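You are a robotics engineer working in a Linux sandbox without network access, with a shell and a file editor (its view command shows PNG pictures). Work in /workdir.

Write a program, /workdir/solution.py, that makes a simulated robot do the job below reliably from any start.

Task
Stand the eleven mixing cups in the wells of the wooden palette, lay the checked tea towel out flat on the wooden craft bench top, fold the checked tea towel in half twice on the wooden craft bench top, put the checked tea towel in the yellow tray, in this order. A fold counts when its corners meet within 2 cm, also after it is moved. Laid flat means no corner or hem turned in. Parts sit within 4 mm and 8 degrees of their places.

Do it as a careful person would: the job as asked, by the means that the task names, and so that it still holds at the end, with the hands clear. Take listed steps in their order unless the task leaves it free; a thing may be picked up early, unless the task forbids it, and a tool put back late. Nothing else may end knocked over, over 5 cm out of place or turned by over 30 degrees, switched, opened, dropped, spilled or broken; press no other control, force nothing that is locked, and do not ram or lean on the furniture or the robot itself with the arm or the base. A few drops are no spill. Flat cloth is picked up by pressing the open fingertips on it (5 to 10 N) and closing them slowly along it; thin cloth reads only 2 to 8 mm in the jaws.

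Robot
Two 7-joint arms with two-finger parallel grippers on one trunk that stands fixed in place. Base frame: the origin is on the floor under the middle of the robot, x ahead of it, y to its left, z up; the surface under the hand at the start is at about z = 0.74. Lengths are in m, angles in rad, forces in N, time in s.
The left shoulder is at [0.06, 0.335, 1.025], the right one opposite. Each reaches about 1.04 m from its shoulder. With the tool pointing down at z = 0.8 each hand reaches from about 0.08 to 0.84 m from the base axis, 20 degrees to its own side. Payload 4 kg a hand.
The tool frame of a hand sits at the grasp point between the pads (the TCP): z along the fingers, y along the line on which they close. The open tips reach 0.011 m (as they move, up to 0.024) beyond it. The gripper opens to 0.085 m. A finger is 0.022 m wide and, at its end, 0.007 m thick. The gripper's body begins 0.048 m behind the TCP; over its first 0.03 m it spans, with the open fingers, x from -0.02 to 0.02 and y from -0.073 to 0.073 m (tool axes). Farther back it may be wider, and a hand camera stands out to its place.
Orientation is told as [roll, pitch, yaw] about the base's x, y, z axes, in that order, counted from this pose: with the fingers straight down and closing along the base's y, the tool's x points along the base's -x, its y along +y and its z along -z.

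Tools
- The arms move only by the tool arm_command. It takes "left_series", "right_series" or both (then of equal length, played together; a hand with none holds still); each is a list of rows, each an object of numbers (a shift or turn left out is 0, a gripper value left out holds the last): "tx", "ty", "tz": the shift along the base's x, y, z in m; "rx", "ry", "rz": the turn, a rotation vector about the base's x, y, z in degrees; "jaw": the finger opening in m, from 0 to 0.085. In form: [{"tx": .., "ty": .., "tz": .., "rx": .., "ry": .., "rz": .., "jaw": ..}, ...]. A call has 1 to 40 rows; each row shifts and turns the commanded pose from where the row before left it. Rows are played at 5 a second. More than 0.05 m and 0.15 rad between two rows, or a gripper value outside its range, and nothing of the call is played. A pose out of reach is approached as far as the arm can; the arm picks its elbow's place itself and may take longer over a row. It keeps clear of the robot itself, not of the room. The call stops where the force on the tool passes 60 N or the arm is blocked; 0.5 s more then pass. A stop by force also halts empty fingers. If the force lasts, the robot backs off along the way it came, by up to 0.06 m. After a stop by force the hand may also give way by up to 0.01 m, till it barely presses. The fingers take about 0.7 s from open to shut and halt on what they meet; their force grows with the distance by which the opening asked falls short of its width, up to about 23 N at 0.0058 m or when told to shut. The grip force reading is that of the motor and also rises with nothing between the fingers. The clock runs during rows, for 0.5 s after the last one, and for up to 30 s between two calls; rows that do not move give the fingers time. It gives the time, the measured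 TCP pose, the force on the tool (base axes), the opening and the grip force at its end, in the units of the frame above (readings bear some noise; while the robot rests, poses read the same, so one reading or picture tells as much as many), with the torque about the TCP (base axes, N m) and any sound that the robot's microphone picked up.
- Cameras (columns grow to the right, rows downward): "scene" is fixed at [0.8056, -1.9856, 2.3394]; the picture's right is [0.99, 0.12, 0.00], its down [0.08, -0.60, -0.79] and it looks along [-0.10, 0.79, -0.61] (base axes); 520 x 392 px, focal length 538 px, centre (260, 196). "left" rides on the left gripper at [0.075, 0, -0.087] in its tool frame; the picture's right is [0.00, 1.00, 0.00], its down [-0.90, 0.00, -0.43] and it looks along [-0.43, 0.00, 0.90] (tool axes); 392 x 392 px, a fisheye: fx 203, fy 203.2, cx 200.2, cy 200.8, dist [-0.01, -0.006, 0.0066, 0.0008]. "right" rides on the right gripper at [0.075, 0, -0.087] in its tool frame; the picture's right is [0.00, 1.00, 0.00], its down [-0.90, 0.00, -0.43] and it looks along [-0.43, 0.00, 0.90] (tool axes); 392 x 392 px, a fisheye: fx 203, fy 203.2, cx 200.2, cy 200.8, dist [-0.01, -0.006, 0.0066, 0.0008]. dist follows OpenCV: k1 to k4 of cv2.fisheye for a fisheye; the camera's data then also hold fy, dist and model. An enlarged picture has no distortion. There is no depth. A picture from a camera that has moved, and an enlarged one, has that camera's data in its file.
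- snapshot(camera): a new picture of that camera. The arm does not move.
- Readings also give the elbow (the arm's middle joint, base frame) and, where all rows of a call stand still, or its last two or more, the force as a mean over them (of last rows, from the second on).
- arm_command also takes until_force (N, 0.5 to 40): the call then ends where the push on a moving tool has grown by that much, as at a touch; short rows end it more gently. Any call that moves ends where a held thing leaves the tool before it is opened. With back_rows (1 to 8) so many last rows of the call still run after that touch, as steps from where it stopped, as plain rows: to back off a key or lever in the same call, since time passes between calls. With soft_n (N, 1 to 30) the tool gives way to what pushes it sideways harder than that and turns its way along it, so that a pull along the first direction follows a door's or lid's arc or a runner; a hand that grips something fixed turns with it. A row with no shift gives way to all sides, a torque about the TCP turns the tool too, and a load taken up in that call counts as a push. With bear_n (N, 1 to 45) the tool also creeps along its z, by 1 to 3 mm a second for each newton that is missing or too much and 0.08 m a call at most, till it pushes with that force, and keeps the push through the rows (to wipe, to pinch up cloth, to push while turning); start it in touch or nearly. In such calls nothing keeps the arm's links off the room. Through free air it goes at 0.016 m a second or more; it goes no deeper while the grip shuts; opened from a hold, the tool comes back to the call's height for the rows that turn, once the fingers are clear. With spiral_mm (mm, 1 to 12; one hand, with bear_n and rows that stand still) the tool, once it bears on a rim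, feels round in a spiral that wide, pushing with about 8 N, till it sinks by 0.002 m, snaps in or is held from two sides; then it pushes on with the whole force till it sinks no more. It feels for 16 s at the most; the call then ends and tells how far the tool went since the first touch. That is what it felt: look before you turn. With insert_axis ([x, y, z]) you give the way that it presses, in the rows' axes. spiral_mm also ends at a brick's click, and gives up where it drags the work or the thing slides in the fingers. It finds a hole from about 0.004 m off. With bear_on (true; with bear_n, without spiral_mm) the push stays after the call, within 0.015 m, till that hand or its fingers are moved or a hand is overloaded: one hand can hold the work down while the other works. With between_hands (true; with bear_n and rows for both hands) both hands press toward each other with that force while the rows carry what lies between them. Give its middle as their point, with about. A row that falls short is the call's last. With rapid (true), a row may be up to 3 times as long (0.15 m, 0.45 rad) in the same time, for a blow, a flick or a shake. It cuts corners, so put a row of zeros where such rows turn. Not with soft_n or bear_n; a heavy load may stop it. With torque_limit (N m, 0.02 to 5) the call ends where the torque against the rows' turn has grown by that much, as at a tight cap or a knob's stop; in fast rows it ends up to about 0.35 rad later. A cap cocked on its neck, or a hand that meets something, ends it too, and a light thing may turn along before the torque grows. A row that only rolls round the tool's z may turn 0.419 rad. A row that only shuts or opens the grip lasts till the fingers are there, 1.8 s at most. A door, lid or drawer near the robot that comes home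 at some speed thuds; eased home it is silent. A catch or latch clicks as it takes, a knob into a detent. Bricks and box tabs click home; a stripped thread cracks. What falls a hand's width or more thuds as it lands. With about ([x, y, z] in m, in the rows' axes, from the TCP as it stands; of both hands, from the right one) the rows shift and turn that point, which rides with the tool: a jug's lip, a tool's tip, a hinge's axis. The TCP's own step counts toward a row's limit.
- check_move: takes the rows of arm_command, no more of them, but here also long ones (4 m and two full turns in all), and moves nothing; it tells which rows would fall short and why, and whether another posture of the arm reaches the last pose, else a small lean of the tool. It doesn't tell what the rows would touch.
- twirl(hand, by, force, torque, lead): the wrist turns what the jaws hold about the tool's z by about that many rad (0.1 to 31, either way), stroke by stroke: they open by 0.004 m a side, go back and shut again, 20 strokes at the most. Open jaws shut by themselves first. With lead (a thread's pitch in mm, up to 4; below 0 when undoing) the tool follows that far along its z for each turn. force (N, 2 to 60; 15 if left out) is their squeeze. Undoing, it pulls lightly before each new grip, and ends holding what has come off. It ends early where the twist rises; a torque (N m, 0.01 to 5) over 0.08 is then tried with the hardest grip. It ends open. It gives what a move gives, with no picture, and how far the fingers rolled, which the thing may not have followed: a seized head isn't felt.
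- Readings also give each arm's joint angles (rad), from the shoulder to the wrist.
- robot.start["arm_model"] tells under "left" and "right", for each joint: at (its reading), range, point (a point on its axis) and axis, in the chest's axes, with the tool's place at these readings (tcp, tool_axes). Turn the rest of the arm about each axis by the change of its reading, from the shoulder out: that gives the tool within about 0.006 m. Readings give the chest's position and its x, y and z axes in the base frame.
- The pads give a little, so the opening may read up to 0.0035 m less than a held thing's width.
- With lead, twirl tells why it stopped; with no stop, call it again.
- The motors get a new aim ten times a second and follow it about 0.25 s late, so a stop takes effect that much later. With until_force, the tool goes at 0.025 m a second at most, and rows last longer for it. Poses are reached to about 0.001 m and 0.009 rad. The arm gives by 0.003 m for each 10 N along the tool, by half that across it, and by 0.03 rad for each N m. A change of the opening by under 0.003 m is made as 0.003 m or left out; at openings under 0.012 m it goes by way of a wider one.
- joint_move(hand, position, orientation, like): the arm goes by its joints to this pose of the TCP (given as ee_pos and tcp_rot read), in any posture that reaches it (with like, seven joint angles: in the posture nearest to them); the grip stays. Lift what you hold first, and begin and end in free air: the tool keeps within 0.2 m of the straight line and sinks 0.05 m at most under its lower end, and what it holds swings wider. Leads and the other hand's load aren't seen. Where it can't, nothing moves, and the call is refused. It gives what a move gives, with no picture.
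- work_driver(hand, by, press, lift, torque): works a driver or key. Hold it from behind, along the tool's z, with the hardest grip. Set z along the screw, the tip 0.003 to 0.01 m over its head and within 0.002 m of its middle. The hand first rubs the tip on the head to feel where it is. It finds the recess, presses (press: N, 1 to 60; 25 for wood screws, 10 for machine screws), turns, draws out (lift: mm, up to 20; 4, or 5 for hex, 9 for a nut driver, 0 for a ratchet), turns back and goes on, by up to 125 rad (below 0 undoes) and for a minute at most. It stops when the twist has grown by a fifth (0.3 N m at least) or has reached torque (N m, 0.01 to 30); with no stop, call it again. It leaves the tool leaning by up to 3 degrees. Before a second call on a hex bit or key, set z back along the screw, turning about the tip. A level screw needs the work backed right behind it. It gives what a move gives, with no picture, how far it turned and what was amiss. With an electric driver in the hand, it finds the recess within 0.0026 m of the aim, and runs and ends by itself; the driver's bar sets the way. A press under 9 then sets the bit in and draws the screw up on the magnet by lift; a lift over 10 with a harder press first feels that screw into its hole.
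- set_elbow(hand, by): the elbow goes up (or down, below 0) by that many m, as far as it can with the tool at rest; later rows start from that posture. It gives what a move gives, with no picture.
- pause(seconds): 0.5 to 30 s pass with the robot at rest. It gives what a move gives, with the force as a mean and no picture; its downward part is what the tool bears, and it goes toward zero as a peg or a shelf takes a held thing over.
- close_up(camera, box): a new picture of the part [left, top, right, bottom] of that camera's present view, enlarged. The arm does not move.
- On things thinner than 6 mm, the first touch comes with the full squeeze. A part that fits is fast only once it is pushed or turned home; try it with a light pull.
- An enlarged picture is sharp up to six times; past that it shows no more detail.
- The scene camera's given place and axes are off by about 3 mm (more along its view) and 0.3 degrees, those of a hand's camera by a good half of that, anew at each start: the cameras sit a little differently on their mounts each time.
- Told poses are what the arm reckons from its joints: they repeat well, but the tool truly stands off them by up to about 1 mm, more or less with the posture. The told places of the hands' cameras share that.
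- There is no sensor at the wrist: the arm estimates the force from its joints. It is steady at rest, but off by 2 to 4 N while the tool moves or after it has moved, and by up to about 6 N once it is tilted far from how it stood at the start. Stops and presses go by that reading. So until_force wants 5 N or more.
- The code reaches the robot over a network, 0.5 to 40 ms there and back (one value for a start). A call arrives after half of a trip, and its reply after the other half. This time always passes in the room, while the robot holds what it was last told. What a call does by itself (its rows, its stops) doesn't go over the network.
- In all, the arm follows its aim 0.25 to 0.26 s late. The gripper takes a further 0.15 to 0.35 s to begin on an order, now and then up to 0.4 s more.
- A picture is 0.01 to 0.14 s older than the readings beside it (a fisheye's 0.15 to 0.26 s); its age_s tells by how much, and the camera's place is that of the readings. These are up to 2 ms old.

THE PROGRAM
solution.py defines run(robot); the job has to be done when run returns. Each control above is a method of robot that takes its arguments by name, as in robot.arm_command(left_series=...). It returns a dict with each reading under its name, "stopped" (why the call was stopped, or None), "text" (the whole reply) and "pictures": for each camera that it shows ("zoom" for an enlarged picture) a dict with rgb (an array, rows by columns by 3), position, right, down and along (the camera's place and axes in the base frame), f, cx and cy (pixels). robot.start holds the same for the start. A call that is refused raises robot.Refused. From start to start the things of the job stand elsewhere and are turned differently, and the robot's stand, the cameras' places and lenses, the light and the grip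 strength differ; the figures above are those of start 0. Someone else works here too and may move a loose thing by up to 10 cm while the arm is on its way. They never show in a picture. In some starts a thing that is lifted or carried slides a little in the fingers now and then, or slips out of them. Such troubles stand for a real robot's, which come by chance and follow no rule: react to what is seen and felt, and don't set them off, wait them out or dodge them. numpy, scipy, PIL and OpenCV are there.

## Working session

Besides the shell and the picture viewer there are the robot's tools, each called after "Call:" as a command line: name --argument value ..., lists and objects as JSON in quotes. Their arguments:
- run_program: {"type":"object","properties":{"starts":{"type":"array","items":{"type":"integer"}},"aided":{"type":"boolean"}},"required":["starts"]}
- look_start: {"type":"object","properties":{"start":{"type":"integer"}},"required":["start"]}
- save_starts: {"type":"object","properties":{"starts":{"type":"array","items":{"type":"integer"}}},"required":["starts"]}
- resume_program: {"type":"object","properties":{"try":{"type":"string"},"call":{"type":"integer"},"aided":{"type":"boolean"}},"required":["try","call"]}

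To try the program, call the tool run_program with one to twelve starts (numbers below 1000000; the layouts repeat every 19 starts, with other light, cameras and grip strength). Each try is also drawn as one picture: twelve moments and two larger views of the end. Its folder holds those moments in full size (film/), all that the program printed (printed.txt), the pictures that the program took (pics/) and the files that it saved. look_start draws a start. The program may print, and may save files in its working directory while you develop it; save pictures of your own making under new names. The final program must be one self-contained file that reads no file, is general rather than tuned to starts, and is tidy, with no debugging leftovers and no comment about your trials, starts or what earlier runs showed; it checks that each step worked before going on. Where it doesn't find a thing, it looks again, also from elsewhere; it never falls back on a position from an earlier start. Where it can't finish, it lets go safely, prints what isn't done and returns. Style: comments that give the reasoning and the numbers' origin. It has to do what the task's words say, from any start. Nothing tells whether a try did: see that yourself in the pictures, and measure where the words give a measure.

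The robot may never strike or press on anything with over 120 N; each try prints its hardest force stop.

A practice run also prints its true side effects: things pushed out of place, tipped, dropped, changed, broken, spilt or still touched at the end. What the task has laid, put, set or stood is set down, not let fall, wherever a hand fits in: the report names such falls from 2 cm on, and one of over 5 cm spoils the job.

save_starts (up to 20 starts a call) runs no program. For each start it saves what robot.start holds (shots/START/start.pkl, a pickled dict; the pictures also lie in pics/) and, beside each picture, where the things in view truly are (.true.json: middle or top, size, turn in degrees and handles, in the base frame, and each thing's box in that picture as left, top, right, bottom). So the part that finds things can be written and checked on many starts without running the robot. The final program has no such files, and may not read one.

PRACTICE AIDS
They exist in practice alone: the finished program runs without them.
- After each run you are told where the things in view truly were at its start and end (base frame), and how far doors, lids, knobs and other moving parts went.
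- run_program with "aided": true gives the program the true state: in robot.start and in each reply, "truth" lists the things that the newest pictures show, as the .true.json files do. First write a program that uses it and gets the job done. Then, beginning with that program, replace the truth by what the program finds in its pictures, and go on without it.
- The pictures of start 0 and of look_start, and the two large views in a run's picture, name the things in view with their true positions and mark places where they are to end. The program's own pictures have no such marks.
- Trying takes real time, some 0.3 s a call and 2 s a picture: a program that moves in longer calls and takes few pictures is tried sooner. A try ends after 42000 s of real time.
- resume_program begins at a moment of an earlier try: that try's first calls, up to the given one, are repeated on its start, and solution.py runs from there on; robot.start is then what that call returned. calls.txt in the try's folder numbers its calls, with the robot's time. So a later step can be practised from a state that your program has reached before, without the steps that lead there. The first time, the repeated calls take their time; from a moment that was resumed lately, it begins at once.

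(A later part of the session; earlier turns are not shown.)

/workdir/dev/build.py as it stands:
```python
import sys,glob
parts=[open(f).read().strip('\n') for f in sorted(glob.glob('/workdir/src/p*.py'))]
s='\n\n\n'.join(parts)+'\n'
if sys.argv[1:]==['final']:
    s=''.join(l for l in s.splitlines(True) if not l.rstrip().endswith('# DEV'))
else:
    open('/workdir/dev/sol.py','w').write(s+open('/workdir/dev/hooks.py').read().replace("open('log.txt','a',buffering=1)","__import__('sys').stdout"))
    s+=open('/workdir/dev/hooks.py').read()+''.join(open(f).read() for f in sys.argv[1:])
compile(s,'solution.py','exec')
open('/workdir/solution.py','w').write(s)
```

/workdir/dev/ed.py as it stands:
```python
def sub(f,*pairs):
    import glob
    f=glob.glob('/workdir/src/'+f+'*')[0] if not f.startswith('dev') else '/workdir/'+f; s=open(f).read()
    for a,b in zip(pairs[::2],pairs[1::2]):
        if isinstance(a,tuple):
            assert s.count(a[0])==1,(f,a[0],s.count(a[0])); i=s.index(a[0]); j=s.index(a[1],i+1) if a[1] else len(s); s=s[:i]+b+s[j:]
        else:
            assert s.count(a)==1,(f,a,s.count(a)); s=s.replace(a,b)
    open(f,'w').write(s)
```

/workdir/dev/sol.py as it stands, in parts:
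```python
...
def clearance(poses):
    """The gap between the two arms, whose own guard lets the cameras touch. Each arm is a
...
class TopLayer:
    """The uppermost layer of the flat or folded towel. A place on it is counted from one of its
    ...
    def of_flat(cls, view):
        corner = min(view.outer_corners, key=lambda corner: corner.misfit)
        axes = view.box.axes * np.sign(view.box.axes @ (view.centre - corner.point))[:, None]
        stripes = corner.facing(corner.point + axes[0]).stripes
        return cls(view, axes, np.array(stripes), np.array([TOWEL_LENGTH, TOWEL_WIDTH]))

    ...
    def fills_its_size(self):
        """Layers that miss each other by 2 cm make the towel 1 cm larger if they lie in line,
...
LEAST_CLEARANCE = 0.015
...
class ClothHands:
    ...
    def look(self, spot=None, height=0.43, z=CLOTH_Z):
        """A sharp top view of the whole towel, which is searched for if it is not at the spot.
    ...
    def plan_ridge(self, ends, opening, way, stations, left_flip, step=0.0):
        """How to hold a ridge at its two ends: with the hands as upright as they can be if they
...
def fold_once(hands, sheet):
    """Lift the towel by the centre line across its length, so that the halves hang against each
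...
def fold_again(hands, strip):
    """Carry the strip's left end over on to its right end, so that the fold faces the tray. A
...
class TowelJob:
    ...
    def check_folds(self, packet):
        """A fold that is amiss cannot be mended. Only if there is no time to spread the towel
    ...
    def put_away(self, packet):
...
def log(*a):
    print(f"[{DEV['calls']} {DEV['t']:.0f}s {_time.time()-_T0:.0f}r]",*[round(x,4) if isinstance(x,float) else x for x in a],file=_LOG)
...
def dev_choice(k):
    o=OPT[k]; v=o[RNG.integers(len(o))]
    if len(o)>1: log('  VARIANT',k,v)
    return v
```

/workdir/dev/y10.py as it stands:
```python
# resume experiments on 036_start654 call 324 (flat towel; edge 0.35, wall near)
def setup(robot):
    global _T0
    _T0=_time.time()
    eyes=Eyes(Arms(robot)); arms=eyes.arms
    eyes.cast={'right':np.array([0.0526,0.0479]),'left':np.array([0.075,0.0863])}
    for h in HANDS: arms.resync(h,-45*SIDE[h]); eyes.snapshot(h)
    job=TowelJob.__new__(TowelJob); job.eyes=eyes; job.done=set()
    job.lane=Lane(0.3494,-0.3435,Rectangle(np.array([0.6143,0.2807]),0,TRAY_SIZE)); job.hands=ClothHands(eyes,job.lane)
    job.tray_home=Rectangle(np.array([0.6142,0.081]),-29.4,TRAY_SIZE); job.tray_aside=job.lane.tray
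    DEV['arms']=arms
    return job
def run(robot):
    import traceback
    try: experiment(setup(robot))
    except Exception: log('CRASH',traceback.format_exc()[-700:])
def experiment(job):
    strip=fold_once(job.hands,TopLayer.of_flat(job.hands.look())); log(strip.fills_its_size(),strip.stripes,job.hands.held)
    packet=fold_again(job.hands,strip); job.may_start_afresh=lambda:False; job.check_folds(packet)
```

```bash
cd /workdir && for r in 044 045 046 047 048; do echo == $r; grep -h "ridge\|== fold 2\|pinched" runs/${r}_*/log.txt | sed 's/array//g' | cut -c1-260; done; cat dev/z3.py; cat runs/049*/log.txt | head -80
```

```text
== 044
[11 413s 17r]   ridge [('left', ([ 0.4403, -0.1068]), 1, 10), ('right', ([ 0.6529, -0.1042]), 1, -10)]
[14 432s 120r] pinched [('left', ([ 0.4403, -0.1068]), 0.002, ([-0.4,  1.2, 10.8]), 0.7669), ('right', ([ 0.6529, -0.1042]), 0.004, ([-1.4,  3.7,  9.1]), 0.7655)]
[26 456s 265r] == fold 2 [([0.5394, 0.0889]), ([0.4119, 0.0888])] [([ 0.5383, -0.1408]), ([ 0.4108, -0.1388])]
[27 456s 267r]   ridge [('left', ([0.412 , 0.1138]), -180, 0), ('right', ([0.5396, 0.1139]), 0, -10)]
[30 466s 314r] pinched [('left', ([0.412 , 0.1138]), 0.0036, ([0.6, 1.5, 9.6]), 0.7659), ('right', ([0.5396, 0.1139]), 0.0036, ([-3.6,  2.7, 10.2]), 0.7661)]
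== 045
[11 413s 18r]   ridge [('left', ([ 0.4401, -0.1068]), 1, 10), ('right', ([ 0.6529, -0.1043]), 1, -10)]
[14 431s 141r] pinched [('left', ([ 0.4401, -0.1068]), 0.002, ([0.3, 1.1, 9.6]), 0.7665), ('right', ([ 0.6529, -0.1043]), 0.004, ([-1.7,  0.6,  9.6]), 0.7657)]
[26 454s 307r] == fold 2 [([0.5265, 0.0898]), ([0.4189, 0.0898])] [([ 0.5255, -0.1398]), ([ 0.418 , -0.1378])]
[27 454s 309r]   ridge [('left', ([0.419 , 0.1148]), -180, -10), ('right', ([0.5266, 0.1148]), 0, 0)]
[30 464s 376r] pinched [('left', ([0.419 , 0.1148]), 0.004, ([2.2, 1.4, 8.8]), 0.7668), ('right', ([0.5266, 0.1148]), 0.004, ([-3.9,  3.8,  7.4]), 0.7656)]
[90 523s 673r]   ridge [('left', ([ 0.5457, -0.028 ]), -6, 0), ('right', ([ 0.4174, -0.0135]), 174, -10)]
== 046
[11 413s 16r]   ridge [('left', ([ 0.4402, -0.1068]), 1, 10), ('right', ([ 0.6529, -0.1043]), 1, -10)]
[14 431s 116r] pinched [('left', ([ 0.4402, -0.1068]), 0.0024, ([0. , 1.3, 9. ]), 0.7666), ('right', ([ 0.6529, -0.1043]), 0.0036, ([-1.3,  3.1,  9.2]), 0.7657)]
[26 455s 252r] == fold 2 [([0.5263, 0.0838]), ([0.418 , 0.0818])] [([ 0.5273, -0.1298]), ([ 0.419 , -0.1298])]
[27 455s 253r]   ridge [('left', ([0.4179, 0.1068]), -179, -10), ('right', ([0.5262, 0.1088]), 1, 0)]
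[30 465s 303r] pinched [('left', ([0.4179, 0.1068]), 0.0068, ([2.6, 2.1, 8.9]), 0.7678), ('right', ([0.5262, 0.1088]), 0.0052, ([-2.7,  3.7,  8. ]), 0.7656)]
== 047
[11 413s 13r]   ridge [('left', ([ 0.4401, -0.1068]), 1, 10), ('right', ([ 0.6528, -0.1044]), 1, -10)]
[14 432s 94r] pinched [('left', ([ 0.4401, -0.1068]), 0.002, ([0. , 1.4, 9.2]), 0.7665), ('right', ([ 0.6528, -0.1044]), 0.0032, ([-0.6,  1.6,  8.6]), 0.7657)]
== 048
[11 413s 23r]   ridge [('left', ([ 0.4401, -0.1068]), 1, 10), ('right', ([ 0.6529, -0.1043]), 1, -10)]
[14 430s 132r] pinched [('left', ([ 0.4401, -0.1068]), 0.002, ([1.2, 1. , 8.4]), 0.7667), ('right', ([ 0.6529, -0.1043]), 0.0044, ([-1.7,  0.9,  8.9]), 0.7656)]
def run(robot):
    arms=Arms(robot)
    for h in reversed(HANDS): arms.go_home(h)
    arms.move({'right':viewing_pose('right',(0.47,0),0.35,90),'left':resting_pose('left',-90)},rapid=True)
    for yc,ang,x in((-0.025,0,0.47),(0.005,4,0.465),(-0.035,-4,0.48)):
      away,left=direction(ang),direction(ang+90); c=np.array([x,yc])
      for order in(1,-1):
        for span in(0.1,0.118):
            out=[]
            for l in(0,5,10,15,20):
                ends=c+np.outer([-0.05,span-0.05],away)+0.136*left; start=ends.mean(0)-0.025*left; end=start-0.216*left
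                st=[(start+s*(end-start),h,0,s) for s,h in((0.15,0.05),(0.5,0.11),(0.85,0.055),(1,0.012))]; G=[]
                for hand,p,l_ in zip(HANDS,ends[::order],(0,l)[::order]):
                    al=-unit(ends.mean(0)-p); G.append(Grip(hand,p,al,-left,0.05,heading=wrap(bearing(al),azimuth(hand,p)),lean=-l_,step=0.002))
                R=Ridge(G,-left); P=R.paths(st); P={g.hand:[g.pose(0.09),g.pose(0)]+P[g.hand] for g in G}
                for h in HANDS: P[h]+=[shifted(P[h][-1],*-0.04*left),shifted(P[h][-1],*-0.04*left,0.05)]
                rows,_=arms.rows(P,0.3,45.); r=robot.check_move(**{h+'_series':rows[h] for h in HANDS}); n=len(rows['left'])
                why=[k[0]+str(int(__import__('re').findall(r'\d+',v)[0])-n)+('M' if 'meet' in v else 'r') for k,v in r.items() if 'fall short' in k]
                out.append(f"{l}:{min(clearance({h:P[h][i] for h in HANDS}) for i in range(1,6)):.3f}{''.join(why)}")
            print(yc,'near',HANDS[order<0],span,*out)
```

```bash
cd /workdir && cat dev/mock.py dev/e8.py dev/t_ridge.py
```

```text
# smoke test: python3 dev/mock.py START [flat|heap]  (runs /workdir/solution.py on a crude kinematic mock)
import sys,os,pickle,numpy as np,cv2,shutil
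from scipy.spatial.transform import Rotation as Rot
sys.path[:0]=['/workdir','/workdir/dev']; import kin,json
S=int(sys.argv[1]); MODE=sys.argv[2] if len(sys.argv)>2 else 'heap'
d=f'/tmp/mock_start{S}'; shutil.rmtree(d,ignore_errors=True); os.makedirs(d); os.chdir(d)
import solution as so
T=kin.layout(S%19); B=np.array(T['cup board']['centre'][:2]); R0=np.diag([-1.,1,-1])
class Robot:
    class Refused(Exception): pass
    def __init__(s):
        s.start=pickle.load(open(f'/workdir/shots/{S%19}/start.pkl','rb')); s.t=0; s.lays=0
        s.p={h:np.array(s.start[h+'_ee_pos']) for h in so.HANDS}; s.R={h:R0.copy() for h in so.HANDS}; s.w={h:0.085 for h in so.HANDS}; s.held={h:None for h in so.HANDS}
        s.tray=so.Rectangle(np.array(T['towel tray']['top'][:2]),T['towel tray']['yaw']+90,(0.27,0.22))
        s.cups=[dict(t,centre=np.array(t['centre'])) for t in json.load(open(f'/workdir/shots/{S%19}/pics/000_scene.true.json'))['things'] if 'mixing' in t['name']]
        s.stage=0
    def towel(s):
        m=np.array([max(B[0]-0.16,0.38)+0.1434,B[1]+0.39]); L,W=0.3904,0.2928; q=np.array([0.372+L/4,max(B[1]+0.135+0.196,-0.025)])
        return [so.Rectangle(m-[0,0.15],40,(0.16,0.13)),so.Rectangle(m,40,(0.25,0.2)),so.Rectangle(m,0,(L,W)),so.Rectangle(m,92,(L,W)),so.Rectangle(q,92,(W,L/2)),so.Rectangle(q,92,(W,L/2)),so.Rectangle(q-[0,0.073],2,(L/2,W/2)),so.Rectangle(s.tray.centre,s.tray.angle,(L/2,W/2))][min(s.stage,7)]
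    def truth(s): return [dict(c,centre=c['centre'].tolist()) for c in s.cups]+[dict(name='wooden palette',centre=[B[0]+0.09,B[1],0.758],yaw=-90),dict(name='tea towel',own_corners=so.at_height(s.towel().corners,0.741).round(3).tolist(),lies_open=1,top_z=0.74)]
    def read(s):
        r=dict(t=s.t,stopped=None,text='',pictures={})
        for h in so.HANDS: r.update({h+'_ee_pos':s.p[h].tolist(),h+'_tcp_rot':Rot.from_matrix(s.R[h]@R0.T).as_euler('xyz').tolist(),h+'_gripper_width':s.w[h],h+'_wrist_force':[0,0,0],h+'_joint angles':[0]*7,h+'_elbow':(so.SHOULDER[h]+so.elbow_offset(s.p[h]-0.31*s.R[h][:,2]-so.SHOULDER[h])).tolist()})
        return r
    def pause(s,seconds): assert 0.5<=seconds<=30; s.t+=seconds; return s.read()
    def track(s,k):
        from t_elbow import chain
        if not hasattr(s,'q'): s.q={h:np.array([0,0.2,0,1.6,0,1.3,0.]) for h in so.HANDS}
        p={h:s.p[h].copy() for h in so.HANDS}; R=dict(s.R); cl=9; m={h:[0,0,9,0,0,-9] for h in so.HANDS}
        for i in range(max(len(v) for q,v in k.items() if 'series' in q)):
            balls=[]
            for h in so.HANDS:
                r=k.get(h+'_series',[{}]*40)[i]; p[h]=p[h]+[r.get(q,0) for q in('tx','ty','tz')]; R[h]=Rot.from_rotvec(np.radians([r.get(q,0) for q in('rx','ry','rz')])).as_matrix()@R[h]
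                for _ in range(5):
                    a,b,P,A=chain(h,s.q[h]); s.q[h]=s.q[h]+np.linalg.pinv(np.vstack([np.cross(A,a-P).T,A.T]))@np.r_[p[h]-a,Rot.from_matrix(R[h]@b.T).as_rotvec()]
                w=p[h]-0.31*R[h][:,2]; q=s.q[h]; J=[p[h]-0.05*R[h][:,2],w,P[3],so.SHOULDER[h]]; balls.append(np.vstack([p[h]+R[h]@[0.05,0,-0.1],*(np.linspace(a,b,12) for a,b in zip(J,J[1:]))]))
                o=m[h]; m[h]=[max(o[0],np.linalg.norm(w-so.SHOULDER[h])),max(o[1],abs(q[4])),min(o[2],q[5]),max(o[3],q[5]),max(o[4],abs(q[6])),max(o[5],P[3][1])]
            cl=min(cl,np.linalg.norm(balls[0][:,None]-balls[1],axis=-1).min()-0.09)
        print(so.DEV['calls']+1,'clear %.3f'%cl,*[f"| {h[0]} {(p[h]+0.024*R[h][:,2]).round(3)} span,q5,q6,q6,q7,ely {np.round(m[h],2)}" for h in so.HANDS if h+'_series' in k])
    def set_elbow(s,hand,by): print('SET_ELBOW',hand); return s.read()
    def check_move(s,**k): json.dumps(k); return dict(stopped=None)
    def joint_move(s,hand,position,orientation,like=None): s.p[hand]=np.array(position); s.R[hand]=Rot.from_euler('xyz',orientation).as_matrix()@R0; s.t+=7; return s.read()
    def arm_command(s,**k):
        if os.environ.get('KIN'): s.track(k)
        json.dumps(k); m=3 if k.get('rapid') else 1; n={len(v) for q,v in k.items() if 'series' in q}; assert len(n)==1 and 1<=max(n)<=40; s.t+=0.5+0.2*max(n); rel=False
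        for h in so.HANDS:
            for r in k.get(h+'_series',[]):
                dp=np.array([r.get(q,0) for q in('tx','ty','tz')]); dr=np.radians([r.get(q,0) for q in('rx','ry','rz')])
                assert np.linalg.norm(dp)<=0.05*m and np.linalg.norm(dr)<=0.15*m,r
                s.p[h]=s.p[h]+dp; s.R[h]=Rot.from_rotvec(dr).as_matrix()@s.R[h]; g=s.p[h]+s.R[h][:,2]*0.016
                if s.held[h]=='tray': s.tray.angle+=np.degrees(dr[2]); s.tray.centre=g[:2]+0.108*s.tray.leftward[0]
                elif isinstance(s.held[h],dict): s.held[h]['centre']=g-[0,0,0.005]
                if 'jaw' in r:
                    assert 0<=r['jaw']<=0.085
                    c=min(s.cups,key=lambda c:np.linalg.norm(c['centre']-g))
                    if s.held[h] is None:
                        s.w[h]=r['jaw']
                        if r['jaw']<0.033 and np.linalg.norm(c['centre']-g)<0.012: s.held[h]=c; s.w[h]=0.033
                        elif r["jaw"]<0.002 and g[2]<0.785: s.held[h]='tray' if abs(s.tray.outside(g))<0.01 else 'cloth'; s.w[h]=0.003
                    elif r['jaw']>s.w[h]:
                        if isinstance(s.held[h],dict): s.held[h]['tilt']=0
                        s.stage=max(s.stage,3*(MODE=='flat' and s.held[h]=='tray')); rel|=s.held[h]=='cloth'; s.held[h]=None; s.w[h]=r['jaw']
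        s.stage+=rel
        return s.read()
    def render(s,h,xy,**cam):
        A=s.R[h]@np.array([[0,1,0],[-0.903,0,-0.43],[-0.43,0,0.903]]).T; e=s.p[h]+s.R[h]@[0.075,0,-0.087]; D=xy@A.T
        at=lambda z: e[:2]+D[...,:2]*((z-e[2])/np.minimum(D[...,2],-1e-6))[...,None]
        im=np.zeros(D.shape)+[60,58,62]; P=at(0.74); im[(P[...,0]>B[0]-0.21)&(P[...,1]<B[1]+1.02)]=[190,170,140]
        im[so.Rectangle(B,0,(0.35,0.27)).outside(at(0.751))<0]=[70,92,84]; im[s.tray.outside(at(0.764))<0]=[200,160,30]
        tw=s.towel(); P=at(0.742); U=(P-tw.corners[0])@tw.axes.T; m=tw.outside(P)<0; im[m]=np.array([[185,180,170],[175,144,136],[140,60,57]])[((U%0.0488)<0.0145).sum(-1)][m]
        pal=so.Rectangle(B+[0.09,0],90,(0.21,0.148)); P=at(0.765); im[pal.outside(P)<0]=[205,170,130]
        for w in so.well_centres(pal): im[np.linalg.norm(P-w,axis=-1)<0.017]=[150,120,88]
        for c in s.cups:
            for hh in np.linspace(0,0.026,9): im[np.linalg.norm(at(c['centre'][2]-0.013+hh)-c['centre'][:2],axis=-1)<0.015+hh/13]=[120,125,118]
            if c['centre'][2]+0.03<e[2]: r=np.linalg.norm(at(c['centre'][2]+0.013)-c['centre'][:2],axis=-1); im[r<0.017]=[205,200,192]; im[r<0.0147]=[140,136,130]
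        im=cv2.GaussianBlur(im,(0,0),0.7)+np.random.normal(0,1,im.shape)
        return dict(cam,rgb=np.uint8(im),position=e,right=A[:,0],down=A[:,1],along=A[:,2])
    def snapshot(s,camera):
        u,v=np.meshgrid((np.arange(392)-200)/203,(np.arange(392)-200)/203); r=np.hypot(u,v)+1e-9
        return dict(stopped=None,truth=s.truth(),pictures={camera:s.render(camera,np.dstack([u/r*np.sin(r),v/r*np.sin(r),np.cos(r)]),f=203,fy=203,cx=200,cy=200,dist=[0,0,0,0],model='fisheye')})
    def close_up(s,camera,box):
        camera=camera.replace('scene','left'); json.dumps(box); assert 0<=min(box) and max(box)<=392; q=(np.array([[box[i],box[j]] for i in(0,2) for j in(1,3)])-200)/203; r=np.linalg.norm(q,axis=1)[:,None]; q=q/r*np.tan(np.minimum(r,1.2))
        f=392/np.ptp(q,axis=0).max(); cx,cy=196-f*(q.max(0)+q.min(0))/2; u,v=np.meshgrid((np.arange(392)-cx)/f,(np.arange(392)-cy)/f)
        return dict(stopped=None,truth=s.truth(),pictures={'zoom':s.render(camera,np.dstack([u,v,u*0+1]),f=f,cx=cx,cy=cy)})
r=Robot()
if MODE=='exp':
    r.stage=3
    for h in so.HANDS: r.joint_move(h,[0.42,0.335*so.SIDE[h],1.08],[0,0,np.pi])
    r.start=r.read()
so.run(r); print('mock time',r.t); os.system(f'cut -c1-170 log.txt | tail -n {os.environ.get("N",25)}')
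def side(job,h,p,tag,r=0.05):
    arms=job.eyes.arms; c=DEV['cam']; u,v=project(c,p); w=c['f']*r/np.linalg.norm(p-np.array(c['position']))
    hand_shot(arms,h,tag,[float(x) for x in(u-w,v-0.7*w,u+w,v+0.7*w)])
def trial(job,pin,inward,step,opening=0.05,force=9,widths=(0.034,0.024,0.014,0)):
    hands,arms=job.hands,job.eyes.arms
    h='right' if inward[1]<0 else 'left'; o=OTHER[h]
    g=Grip(h,pin-opening/2*inward,direction(0),inward,opening,heading=0,step=step)
    look=bearing(inward)+25*SIDE[h]; p=at_height(pin-0.015*inward,0.75)
    arms.move({h:g.pose(0.12),o:tool_pose(at_height(pin-0.2*direction(look),BENCH_Z+0.19),look,26,offset=CAMERA_IN_TOOL)},jaw=0.085,rapid=True)
    DEV['cam']=job.eyes.snapshot(o)
    hands.approach([g]); w=opening; rows=[{'jaw':w}]*6
    for to in widths:
        n=round((w-to)/0.005); s=at_height(inward*(w-to)/2/n,-0.0001)
        rows+=[dict(zip(ROW_KEYS,s.tolist()),jaw=float(x)) for x in np.linspace(w,to,n+1)[1:]]+[{'jaw':to}]*2
        arms.call('arm_command',**{h+'_series':rows},bear_n=force); arms.resync(h); rows=[]; w=to
        log('w',to,arms.opening(h),arms.force(h),hands.tip(h)); side(job,o,p,f'w{to}')
    arms.shift([h],z=0.02,step=0.011); side(job,o,p+[0,0,0.01],'lift')
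    arms.shift([h],*0.015*inward,0.035,step=0.011); arms.settle(); side(job,o,p+[0,0,0.02],'lift',0.075); log('lifted',arms.opening(h)); log_towel()
    arms.shift([h],*-0.02*inward,-0.05,step=0.011); hands.let_go([h])
def experiment(job):
    strip=fold_once(job.hands,TopLayer.of_flat(job.hands.look()))
    view,(away,left)=strip.view,strip.axes
    u,v=strip.axes@(view.edge-view.centre).T
    place=np.percentile(u,10)+0.048; r,l=np.percentile(v[np.abs(u-place)<0.012],[15,85]); c=view.centre+place*away
    trial(job,c+(r+TOWEL_WIDTH-0.034)*left,-left,0.002)
    trial(job,c+(r+0.040)*left,left,0.001)
import sys,os; sys.path.insert(0,'/workdir/dev'); os.chdir('/tmp')
from sol import *; import sol
print(wrist_angles('right',tool_pose([0.45,-0.2,0.95],0)),wrist_angles('right',tool_pose([0.45,-0.2,0.95],90)))
class H(ClothHands):
    def __init__(s,lane): s.lane=lane
    def can_pinch(s,g,o=None): return True
    def plan_ridge(s,*a):
        R=ClothHands.plan_ridge(s,*a); P=R.paths([(R.middle,0,0,0)]+a[3]); A=np.array([[wrist_angles(h,p) for p in P[h]] for h in HANDS])
        raise Trouble(' '.join(f"{g.hand[0]}{g.point[0]:.2f}/{g.heading:.0f}/{g.lean}" for g in R.grips)+f" b{A[...,0].min():.0f} t{abs(A[...,1]).max():.0f}")
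class V:
    def __init__(s,c,a,size):
        s.box=Rectangle(np.array(c),a,size); s.centre=s.box.centre
        s.outer_corners=[Corner(p,None,None,0) for p in sorted(s.box.corners,key=lambda p:bearing(p-s.box.centre))]
    def hem_middle(s,a,b): return (a.point+b.point)/2
L,W=TOWEL_LENGTH,TOWEL_WIDTH
for ex in(0.2,0.35):
  for ry in(-0.345,-0.29,-0.24,-0.195):
    lane=Lane(ex,ry,None); h=H(lane); x=max(ex+0.02,0.35)+L/4+0.003; ye=max(ry+0.21,-0.08)+0.033; lane.tray=Rectangle(np.array([x,ye+0.2]),0,TRAY_SIZE); out=[]
    for f,v in((fold_once,V(lane.place(W),90,(L,W))),(fold_once,V(lane.place(L),0,(L,W))),(fold_again,V([x,max(ry+0.035+W/2,-0.04)],90,(W,L/2))),(put_in_tray,V([x,ye-W/4],0,(L/2,W/2)))):
        try: f(h,v)
        except Trouble as t: out.append(str(t))
    print(ex,ry,' | '.join(out))
```

```bash
cd /workdir && cat runs/049*/printed.txt | head -30; cat src/p2* | sed -n 1,160p
```

```text
-0.025 near left 0.1 0:-0.019r-7M 5:-0.005 10:0.006 15:0.014 20:0.020
-0.025 near left 0.118 0:-0.011 5:0.002 10:0.012 15:0.018 20:0.023
-0.025 near right 0.1 0:-0.018l-7M 5:-0.003 10:0.008 15:0.018 20:0.025
-0.025 near right 0.118 0:-0.010 5:0.004 10:0.015 15:0.023 20:0.030
0.005 near left 0.1 0:-0.022l-6Mr-7M 5:-0.008 10:0.003 15:0.010 20:0.014
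0.005 near left 0.118 0:-0.014 5:-0.001 10:0.007 15:0.013 20:0.018
0.005 near right 0.1 0:-0.015l-7M 5:0.001 10:0.014 15:0.025 20:0.033
0.005 near right 0.118 0:-0.005 5:0.010 10:0.022 15:0.031 20:0.038
-0.035 near left 0.1 0:-0.018 5:-0.002 10:0.010 15:0.019 20:0.025
-0.035 near left 0.118 0:-0.009 5:0.006 10:0.016 15:0.024 20:0.029
-0.035 near right 0.1 0:-0.024r-7M 5:-0.010 10:-0.000 15:0.007 20:0.013
-0.035 near right 0.118 0:-0.016l-7M 5:-0.004 10:0.005 15:0.011 20:0.013
# ----------------------------------------------------------------------------------------
# Cameras and top views
# ----------------------------------------------------------------------------------------

WOOD_COLOUR = np.array([0.10, 0.18])  # the bench's redness and yellowness, if grey has none


def camera_coordinates(picture, points):
    offset = np.asarray(points, float) - picture["position"]
    return offset @ picture["right"], offset @ picture["down"], offset @ picture["along"]


def project(picture, points):
    """Pixel (column, row) of points in the base frame."""
    x, y, z = camera_coordinates(picture, points)
    if picture.get("model") == "fisheye":
        radius = np.hypot(x, y) + 1e-12
        angle = np.arctan2(radius, z)
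        scale = angle * np.polyval([*picture["dist"][::-1], 1.0], angle ** 2) / radius
    else:
        scale = 1.0 / np.maximum(z, 1e-6)
    return np.stack([picture["cx"] + picture["f"] * x * scale,
                     picture["cy"] + picture.get("fy", picture["f"]) * y * scale], axis=-1)


def along_ray(eye, points, z):
    """Where the lines of sight to these points pass a height."""
    return eye + (points - eye) * (eye[2] - z) / (eye[2] - points[..., 2:])


def colours(rgb, cast, blur=0.8):
    """Redness log(R/G), yellowness log(G/B) and log brightness. Ratios are the same in sun
    and shade, and a camera's colour cast only adds a constant to them."""
    logs = np.log(cv2.GaussianBlur(rgb.astype(np.float32), (0, 0), blur) + 4.0)
    ratios = -np.diff(logs) - np.float32(cast)
    return ratios[..., 0], ratios[..., 1], logs.max(axis=-1)


def disc(radius):
    size = 2 * max(1, round(radius)) + 1
    return cv2.getStructuringElement(cv2.MORPH_ELLIPSE, (size, size))


def opened(mask, radius):
    return cv2.morphologyEx(mask.astype(np.uint8), cv2.MORPH_OPEN, disc(radius)) > 0


def closed(mask, radius):
    return cv2.morphologyEx(mask.astype(np.uint8), cv2.MORPH_CLOSE, disc(radius)) > 0


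def largest_part(mask, weight=None):
    """The connected part of a mask that is biggest, or that holds most of `weight`."""
    labels, count = ndimage.label(mask)
    sizes = ndimage.sum(mask if weight is None else weight, labels, range(1, count + 1))
    return labels == 1 + np.argmax(sizes) if count else mask


class TopView:
    """Hand camera pictures projected onto a level plane: rows run along x, columns along y.
    Where pictures overlap, the later one wins."""

    def __init__(self, pictures, low, high, z, cell):
        self.low, self.z, self.cell = np.asarray(low, float), z, cell
        self.eye = np.asarray(pictures[-1]["position"])
        axes = [np.arange(a, b, cell) for a, b in zip(low, high)]
        self.xy = np.stack(np.meshgrid(*axes, indexing="ij"), axis=-1)
        points = at_height(self.xy, z)
        self.rgb = np.zeros(points.shape, np.uint8)
        self.seen = np.zeros(points.shape[:2], bool)
        for picture in pictures:
            pixels = project(picture, points).astype(np.float32)
            x, y, along = camera_coordinates(picture, points)
            # The hand's own fingers begin 7 degrees below the lens axis, and the fisheye's
            # image circle ends 59 degrees from it.
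            good = (y < 0.12 * along) & (np.hypot(x, y) < 1.65 * along)
            good &= np.all((pixels >= 0) & (pixels <= picture["rgb"].shape[0] - 1), axis=-1)
            self.rgb[good] = cv2.remap(picture["rgb"], pixels, None, cv2.INTER_LINEAR)[good]
            self.seen |= good
        self.redness, self.yellowness, self.brightness = colours(self.rgb, pictures[-1]["cast"])

    def sample(self, layer, xy):
        """A layer's values at points of the plane."""
        index = np.moveaxis((np.asarray(xy) - self.low) / self.cell, -1, 0)
        return ndimage.map_coordinates(layer, index, output=float, order=1, mode="nearest")

    def outline(self, mask):
        """The longest outline in a mask, counter-clockwise, a point for each cell."""
        contours, _ = cv2.findContours(mask.astype(np.uint8), cv2.RETR_EXTERNAL,
                                       cv2.CHAIN_APPROX_NONE)
        return self.low + self.cell * max(contours, key=len)[:, 0, ::-1]

    def area(self, mask):
        return np.count_nonzero(mask) * self.cell ** 2

    def at_level(self, xy, z):
        """Where something that shows at a point of this plane is, if its height is z."""
        return along_ray(self.eye, at_height(xy, self.z), z)[..., :2]


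class Eyes:
    """The hand cameras."""

    def __init__(self, arms):
        self.arms = arms
        self.mount_error = {hand: np.zeros(3) for hand in HANDS}  # in the tool frame
        self.cast = {hand: np.zeros(2) for hand in HANDS}
        self.last = {}  # each camera's last snapshot, and the pose that it was taken at

    def balance(self, hand):
        """Find the colour cast, of up to 0.1, while the hand looks down on the bench: most of
        what is a little red and yellow there is the bench itself."""
        x, y = self.arms.pose(hand)[:2]
        view = TopView([self.snapshot(hand)], (x - 0.05, y - 0.4), (x + 0.4, y + 0.4), BENCH_Z, 0.004)
        warm = view.seen & (view.redness > 0) & (view.yellowness > 0.1) & (view.yellowness < 0.45)
        self.cast[hand] += np.median([view.redness[warm], view.yellowness[warm]], axis=1) - WOOD_COLOUR
        log('cast', hand, self.cast[hand])  # DEV

    def corrected(self, hand, picture):
        error = tool_axes(self.arms.pose(hand)) @ self.mount_error[hand]
        return dict(picture, position=np.asarray(picture["position"]) - error, cast=self.cast[hand])

    def snapshot(self, hand):
        self.arms.settle()
        picture = self.corrected(hand, self.arms.call("snapshot", camera=hand)["pictures"][hand])
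        self.last[hand] = picture, self.arms.pose(hand)
        return picture

    def close_up(self, hand, low, high, z):
        """An enlarged picture of a level rectangle. The camera rides on the tool, so any
        earlier snapshot tells where in the present view that lies."""
        self.arms.settle()
        (picture, then), now = self.last[hand], self.arms.pose(hand)
        corners = at_height(list(itertools.product(*zip(low, high))), z)
        in_tool = (corners - now[:3]) @ tool_axes(now)
        pixels = project(picture, then[:3] + in_tool @ tool_axes(then).T)
        size = picture["rgb"].shape[0]
        first = np.clip(pixels.min(axis=0), 0, size - 20)
        last = np.clip(pixels.max(axis=0), first + 20, size)
        reply = self.arms.call("close_up", camera=hand, box=[*first.tolist(), *last.tolist()])
        return self.corrected(hand, reply["pictures"]["zoom"])

    def tiles(self, hand, low, high, z, count=2):
        """Close-ups that cover a level rectangle in count x count parts."""
        size = np.subtract(high, low) / count
        return [self.close_up(hand, low + size * tile, low + size * tile + size, z)
                for tile in itertools.product(range(count), repeat=2)]


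def viewing_pose(hand, xy, height, heading=0.0):
    """The pose with the camera this high above a point of the bench. With the fingers down
    it sees 31 degrees to either side along the heading, and far more across it."""
    return reaching_pose(hand, at_height(xy, BENCH_Z + height), heading, CAMERA_IN_TOOL)


def resting_pose(hand, heading=0.0):
    """Out of the other hand's way and sight."""
    return tool_pose([0.42, 0.34 if hand == "left" else -0.42, 1.03], heading)
```

```bash
cd /workdir && cp -r src src_bak12 && python3 - <<'E'
import sys; sys.path.insert(0,'dev')
from ed import sub
sub('p7',
'''    def fingers(self):
''','''    @property
    def least_clearance(self):
        """Scooping hands stand back to back, where they are slimmer than the model's balls."""
        return 0.0 if self.step else 0.015

    def fingers(self):
''',
'LEAST_CLEARANCE = 0.015\n','',
'''            if bends.min() < 10 or np.abs(twists).max() > 155 or clearance(poses) < LEAST_CLEARANCE \\
''','''            if bends.min() < 10 or np.abs(twists).max() > 157 \\
                    or clearance(poses) < self.grips[0].least_clearance \\
''',
'clearance(poses) < LEAST_CLEARANCE:','clearance(poses) < grips[0].least_clearance:',
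'''                grips = []
                for hand, point, lean, flip''','''                if step and leans[::order][1]:
                    continue
                grips = []
                for hand, point, lean, flip''')
sub('p8',
'[-0.04, dev_choice(\'inset2\')]','[-0.03, dev_choice(\'inset2\')]',
('    stations = [(start + share * (end - start), height, tilt, share)','    ridge = hands.plan_ridge(pins'),
'''    stations = [(start + share * (end - start), height, 0, share) for share, height in (
        (0.15, 0.05), (0.5, 0.11), (0.85, 0.055), (1.0, 0.012))]
''')
E
python3 dev/build.py dev/y10.py && KIN=1 N=20 python3 dev/mock.py 654 exp | tail -50
```

```text
[25 47s 14r] look [([0.367, 0.118], 0, 0.05), ([0.377, -0.174], 1, 0.05), ([0.572, -0.167], 2, 0.06), ([0.561, 0.123], 1, 0.07)] hems [4.0, 6.0, 4.0, 6.0, 6.0, 4.0, 4.0, 
[25 47s 14r]   TRUE  [[0.572, -0.168, 0.741], [0.562, 0.125, 0.741], [0.367, 0.118, 0.741], [0.377, -0.175, 0.741]] 1 0.74
[25 47s 14r] RESULT [195. 195.] share 0.496 body [-1. -1.] box [ 0. -0.]
[25 47s 14r] True [1. 1.] {}
[25 47s 14r] == fold 2 [array([0.5325, 0.0854]), array([0.4164, 0.083 ])] [array([ 0.54  , -0.1252]), array([ 0.4239, -0.1292])]
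[26 47s 14r]   ridge [('left', array([0.4155, 0.108 ]), -179, 0), ('right', array([0.5316, 0.1104]), 1, -10)]
[29 55s 14r] pinched [('left', array([0.4155, 0.108 ]), 0.003, array([0, 0, 0]), 0.7657117151903288), ('right', array([0.5316, 0.1104]), 0.003, array([0, 0, 0]), 0.767304
[31 55s 16r]   TRUE shut [[0.572, -0.168, 0.741], [0.562, 0.125, 0.741], [0.367, 0.118, 0.741], [0.377, -0.175, 0.741]] 1 0.74
[32 56s 16r]   lifted [0.003, 0.003]
[33 60s 16r]   tips [array([ 0.4239, -0.1293,  0.752 ]), array([ 0.54  , -0.1252,  0.7539])] [0.003, 0.003]
[33 60s 16r]   TRUE carried [[0.572, -0.168, 0.741], [0.562, 0.125, 0.741], [0.367, 0.118, 0.741], [0.377, -0.175, 0.741]] 1 0.74
[35 60s 18r]   TRUE over [[0.572, -0.168, 0.741], [0.562, 0.125, 0.741], [0.367, 0.118, 0.741], [0.377, -0.175, 0.741]] 1 0.74
[39 63s 20r]   TRUE left [[0.572, -0.168, 0.741], [0.562, 0.125, 0.741], [0.367, 0.118, 0.741], [0.377, -0.175, 0.741]] 1 0.74
[45 68s 22r]   TRUE up [[0.572, -0.168, 0.741], [0.562, 0.125, 0.741], [0.367, 0.118, 0.741], [0.377, -0.175, 0.741]] 1 0.74
[55 75s 30r] look [([0.563, -0.022], 0, 0.04), ([0.568, -0.167], 1, 0.05), ([0.371, -0.029], 1, 0.05), ([0.376, -0.174], 2, 0.06)] hems [3.0, 4.0, 4.0, 3.0, 3.0, 4.0, 4.0
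[55 75s 30r]   TRUE  [[0.375, -0.175, 0.741], [0.57, -0.168, 0.741], [0.565, -0.021, 0.741], [0.37, -0.028, 0.741]] 1 0.74
[55 75s 30r]   layers [[2.0, 2.0], [-13.0, -14.0], [-13.0, -14.0]]
[55 75s 30r] RESULT est 21.3
[55 75s 30r] RESULT [147. 195. 245.] share 0.243 body [-2. -3.] box [-2. -3.]
[55 75s 30r]   layers [[2.0, 2.0], [-13.0, -14.0], [-13.0, -14.0]]
3 clear 0.342 | l [0.42  0.34  1.006] span,q5,q6,q6,q7,ely [0.51 0.02 1.24 1.39 1.58 0.34] | r [ 0.57  -0.161  1.059] span,q5,q6,q6,q7,ely [ 0.65  0.17  1.41  1.61  1.14 -0.3 ]
11 clear 0.040 | l [ 0.437 -0.094  0.83 ] span,q5,q6,q6,q7,ely [0.55 0.17 0.84 1.18 1.35 0.34] | r [ 0.65  -0.086  0.828] span,q5,q6,q6,q7,ely [ 0.65  0.16  1.22  1.57  1.02 -0.2 ]
12 clear 0.052 | l [ 0.437 -0.094  0.745] span,q5,q6,q6,q7,ely [0.55 0.14 0.66 0.78 1.06 0.09] | r [ 0.65  -0.086  0.743] span,q5,q6,q6,q7,ely [ 0.65  0.04  1.05  1.15  0.33 -0.19]
13 clear 0.070 | l [ 0.437 -0.094  0.745] span,q5,q6,q6,q7,ely [0.54 0.14 0.66 0.66 1.06 0.07] | r [ 0.65  -0.086  0.743] span,q5,q6,q6,q7,ely [ 0.64  0.04  1.05  1.05  0.33 -0.19]
14 clear 0.063 | l [ 0.437 -0.094  0.765] span,q5,q6,q6,q7,ely [0.54 0.14 0.68 0.7  1.06 0.08] | r [ 0.65  -0.086  0.763] span,q5,q6,q6,q7,ely [ 0.64  0.04  1.07  1.09  0.33 -0.19]
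15 clear 0.021 | l [0.274 0.081 0.956] span,q5,q6,q6,q7,ely [0.57 0.27 0.74 1.22 1.08 0.3 ] | r [ 0.274 -0.131  0.954] span,q5,q6,q6,q7,ely [ 0.66  0.25  1.11  1.45  1.95 -0.19]
16 clear 0.095 | l [0.553 0.081 0.747] span,q5,q6,q6,q7,ely [0.64 0.26 1.13 1.28 1.27 0.3 ] | r [ 0.553 -0.131  0.746] span,q5,q6,q6,q7,ely [ 0.64  0.36  1.26  1.39  1.92 -0.17]
17 clear 0.095 | l [0.553 0.081 0.747] span,q5,q6,q6,q7,ely [0.64 0.14 1.28 1.28 1.27 0.25] | r [ 0.553 -0.131  0.746] span,q5,q6,q6,q7,ely [ 0.64  0.36  1.39  1.39  1.69 -0.17]
18 clear 0.095 | l [0.613 0.081 0.837] span,q5,q6,q6,q7,ely [0.7  0.13 1.32 1.68 1.26 0.25] | r [ 0.613 -0.131  0.836] span,q5,q6,q6,q7,ely [ 0.71  0.36  1.43  1.78  1.77 -0.18]
19 clear 0.104 | l [0.42  0.34  1.006] span,q5,q6,q6,q7,ely [0.69 0.13 1.24 1.62 1.59 0.34] | r [ 0.472 -0.1    0.979] span,q5,q6,q6,q7,ely [ 0.7   0.34  1.27  1.74  1.64 -0.2 ]
27 clear 0.024 | l [0.416 0.108 0.828] span,q5,q6,q6,q7,ely [0.47 0.3  0.75 1.19 2.3  0.34] | r [0.531 0.11  0.83 ] span,q5,q6,q6,q7,ely [ 0.71  0.17  1.27  1.6   0.77 -0.09]
28 clear 0.026 | l [0.416 0.108 0.743] span,q5,q6,q6,q7,ely [0.43 0.4  0.52 0.66 2.26 0.28] | r [0.531 0.11  0.745] span,q5,q6,q6,q7,ely [ 0.71  0.08  1.42  1.52  0.68 -0.08]
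29 clear 0.030 | l [0.416 0.083 0.742] span,q5,q6,q6,q7,ely [0.43 0.4  0.52 0.54 2.21 0.25] | r [0.532 0.085 0.744] span,q5,q6,q6,q7,ely [ 0.7   0.08  1.35  1.42  0.67 -0.08]
32 clear 0.028 | l [0.416 0.083 0.762] span,q5,q6,q6,q7,ely [0.44 0.38 0.57 0.59 2.19 0.25] | r [0.532 0.085 0.764] span,q5,q6,q6,q7,ely [ 0.69  0.08  1.37  1.39  0.64 -0.09]
33 clear 0.012 | l [ 0.424 -0.129  0.752] span,q5,q6,q6,q7,ely [0.59 0.36 0.64 0.98 2.18 0.24] | r [ 0.54  -0.125  0.753] span,q5,q6,q6,q7,ely [ 0.68  0.08  1.05  1.37  0.62 -0.1 ]
36 clear 0.029 | l [ 0.424 -0.129  0.752] span,q5,q6,q6,q7,ely [0.59 0.34 0.95 0.95 1.98 0.11] | r [ 0.54  -0.125  0.753] span,q5,q6,q6,q7,ely [ 0.58  0.04  1.05  1.05  0.31 -0.22]
37 clear 0.004 | l [ 0.426 -0.189  0.842] span,q5,q6,q6,q7,ely [0.66 0.34 0.97 1.27 1.99 0.1 ] | r [ 0.542 -0.185  0.843] span,q5,q6,q6,q7,ely [ 0.58  0.04  1.02  1.21  0.29 -0.23]
40 clear 0.019 | l [ 0.385 -0.128  0.8  ] span,q5,q6,q6,q7,ely [0.63 0.32 0.98 1.17 1.97 0.12] | r [ 0.56  -0.124  0.801] span,q5,q6,q6,q7,ely [ 0.61  0.04  1.2   1.2   0.32 -0.23]
41 clear 0.051 | l [ 0.386 -0.168  0.749] span,q5,q6,q6,q7,ely [0.6  0.34 0.88 0.97 1.93 0.12] | r [ 0.561 -0.164  0.75 ] span,q5,q6,q6,q7,ely [ 0.6   0.05  1.07  1.18  0.32 -0.22]
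42 clear 0.054 | l [ 0.386 -0.168  0.779] span,q5,q6,q6,q7,ely [0.61 0.32 1.02 1.02 1.92 0.09] | r [ 0.561 -0.164  0.78 ] span,q5,q6,q6,q7,ely [ 0.59  0.04  1.13  1.13  0.25 -0.25]
46 clear 0.056 | l [ 0.386 -0.168  0.749] span,q5,q6,q6,q7,ely [0.6  0.34 0.96 1.01 1.92 0.08] | r [ 0.561 -0.164  0.75 ] span,q5,q6,q6,q7,ely [ 0.59  0.04  1.07  1.11  0.25 -0.24]
47 clear 0.063 | l [ 0.386 -0.168  0.749] span,q5,q6,q6,q7,ely [0.6  0.34 0.96 0.96 1.91 0.08] | r [ 0.561 -0.164  0.75 ] span,q5,q6,q6,q7,ely [ 0.59  0.04  1.07  1.07  0.25 -0.24]
48 clear 0.035 | l [ 0.386 -0.168  0.829] span,q5,q6,q6,q7,ely [0.61 0.32 1.04 1.13 1.93 0.1 ] | r [ 0.561 -0.164  0.83 ] span,q5,q6,q6,q7,ely [ 0.6   0.04  1.15  1.23  0.26 -0.25]
49 clear 0.050 | l [0.42  0.34  1.006] span,q5,q6,q6,q7,ely [0.59 0.27 1.01 1.24 1.85 0.33] | r [ 0.472 -0.174  0.929] span,q5,q6,q6,q7,ely [ 0.59  0.21  1.09  1.21  1.02 -0.26]
mock time 75.40000000000003
```

```bash
cd /workdir && cat > dev/e9.py <<'E'
def experiment(job):
    strip=fold_once(job.hands,TopLayer.of_flat(job.hands.look())); log(strip.fills_its_size(),strip.stripes,job.hands.held)
    packet=fold_again(job.hands,strip); job.may_start_afresh=lambda:False; job.check_folds(packet)
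    if FOLD in job.done: job.put_away(packet)
E
python3 dev/build.py dev/y10.py dev/e9.py
```

```text
(no output)
```

Call:
resume_program --try "036_start654" --call 324 --aided true

```text
start 654: the program ran to its end; ended at 578 s after 124 calls; force stops 0; side effects: none; picture: runs/050_start654/film.png
truly, at the start (base frame, m): mixing cup middle [0.413, -0.396, 0.764], turned -87.0 degrees; mixing cup middle [0.418, -0.447, 0.764], turned -90.0 degrees; mixing cup middle [0.418, -0.513, 0.764], turned -90.0 degrees; mixing cup middle [0.418, -0.579, 0.764], turned -90.0 degrees; mixing cup middle [0.474, -0.414, 0.764], turned -90.0 degrees; mixing cup middle [0.474, -0.48, 0.764], turned -90.0 degrees; mixing cup middle [0.474, -0.546, 0.764], turned -90.0 degrees; mixing cup middle [0.539, -0.359, 0.764], turned 171.0 degrees; mixing cup middle [0.534, -0.467, 0.764], turned -54.0 degrees; mixing cup middle [0.469, -0.598, 0.764], turned -20.0 degrees; mixing cup middle [0.53, -0.579, 0.764], turned -90.0 degrees; checked tea towel middle [0.652, -0.197, 0.759], its own corners [[0.615, -0.238, 0.741], [0.587, -0.115, 0.741], [0.631, -0.101, 0.741], [0.739, -0.264, 0.741]], 32% lying open; wooden craft bench top top [0.745, -0.155, 0.74], turned -90.0 degrees; towel tray top [0.614, 0.079, 0.744], turned -119.0 degrees; yellow tray middle [0.614, 0.079, 0.752], turned -119.0 degrees; cup board middle [0.56, -0.48, 0.748], turned -90.0 degrees
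truly, at the end (base frame, m): mixing cup middle [0.603, -0.401, 0.769], turned -87.0 degrees; mixing cup middle [0.603, -0.557, 0.769], turned -44.0 degrees; mixing cup middle [0.602, -0.454, 0.769], turned -90.0 degrees; mixing cup middle [0.602, -0.506, 0.769], turned -90.0 degrees; mixing cup middle [0.698, -0.401, 0.769], turned -90.0 degrees; mixing cup middle [0.651, -0.532, 0.769], turned -90.0 degrees; mixing cup middle [0.651, -0.48, 0.769], turned -44.0 degrees; mixing cup middle [0.698, -0.557, 0.769], turned 171.0 degrees; mixing cup middle [0.699, -0.505, 0.769], turned -54.0 degrees; mixing cup middle [0.651, -0.428, 0.769], turned -20.0 degrees; mixing cup middle [0.699, -0.454, 0.769], turned -90.0 degrees; checked tea towel middle [0.622, 0.096, 0.749], its own corners [[0.52, 0.108, 0.765], [0.534, 0.111, 0.774], [0.502, 0.079, 0.745], [0.509, 0.09, 0.749]], 26% lying open; wooden craft bench top top [0.745, -0.155, 0.74], turned -90.0 degrees; towel tray top [0.617, 0.081, 0.744], turned -119.0 degrees; yellow tray middle [0.617, 0.081, 0.752], turned -119.0 degrees; cup board middle [0.56, -0.48, 0.748], turned -90.0 degrees
```

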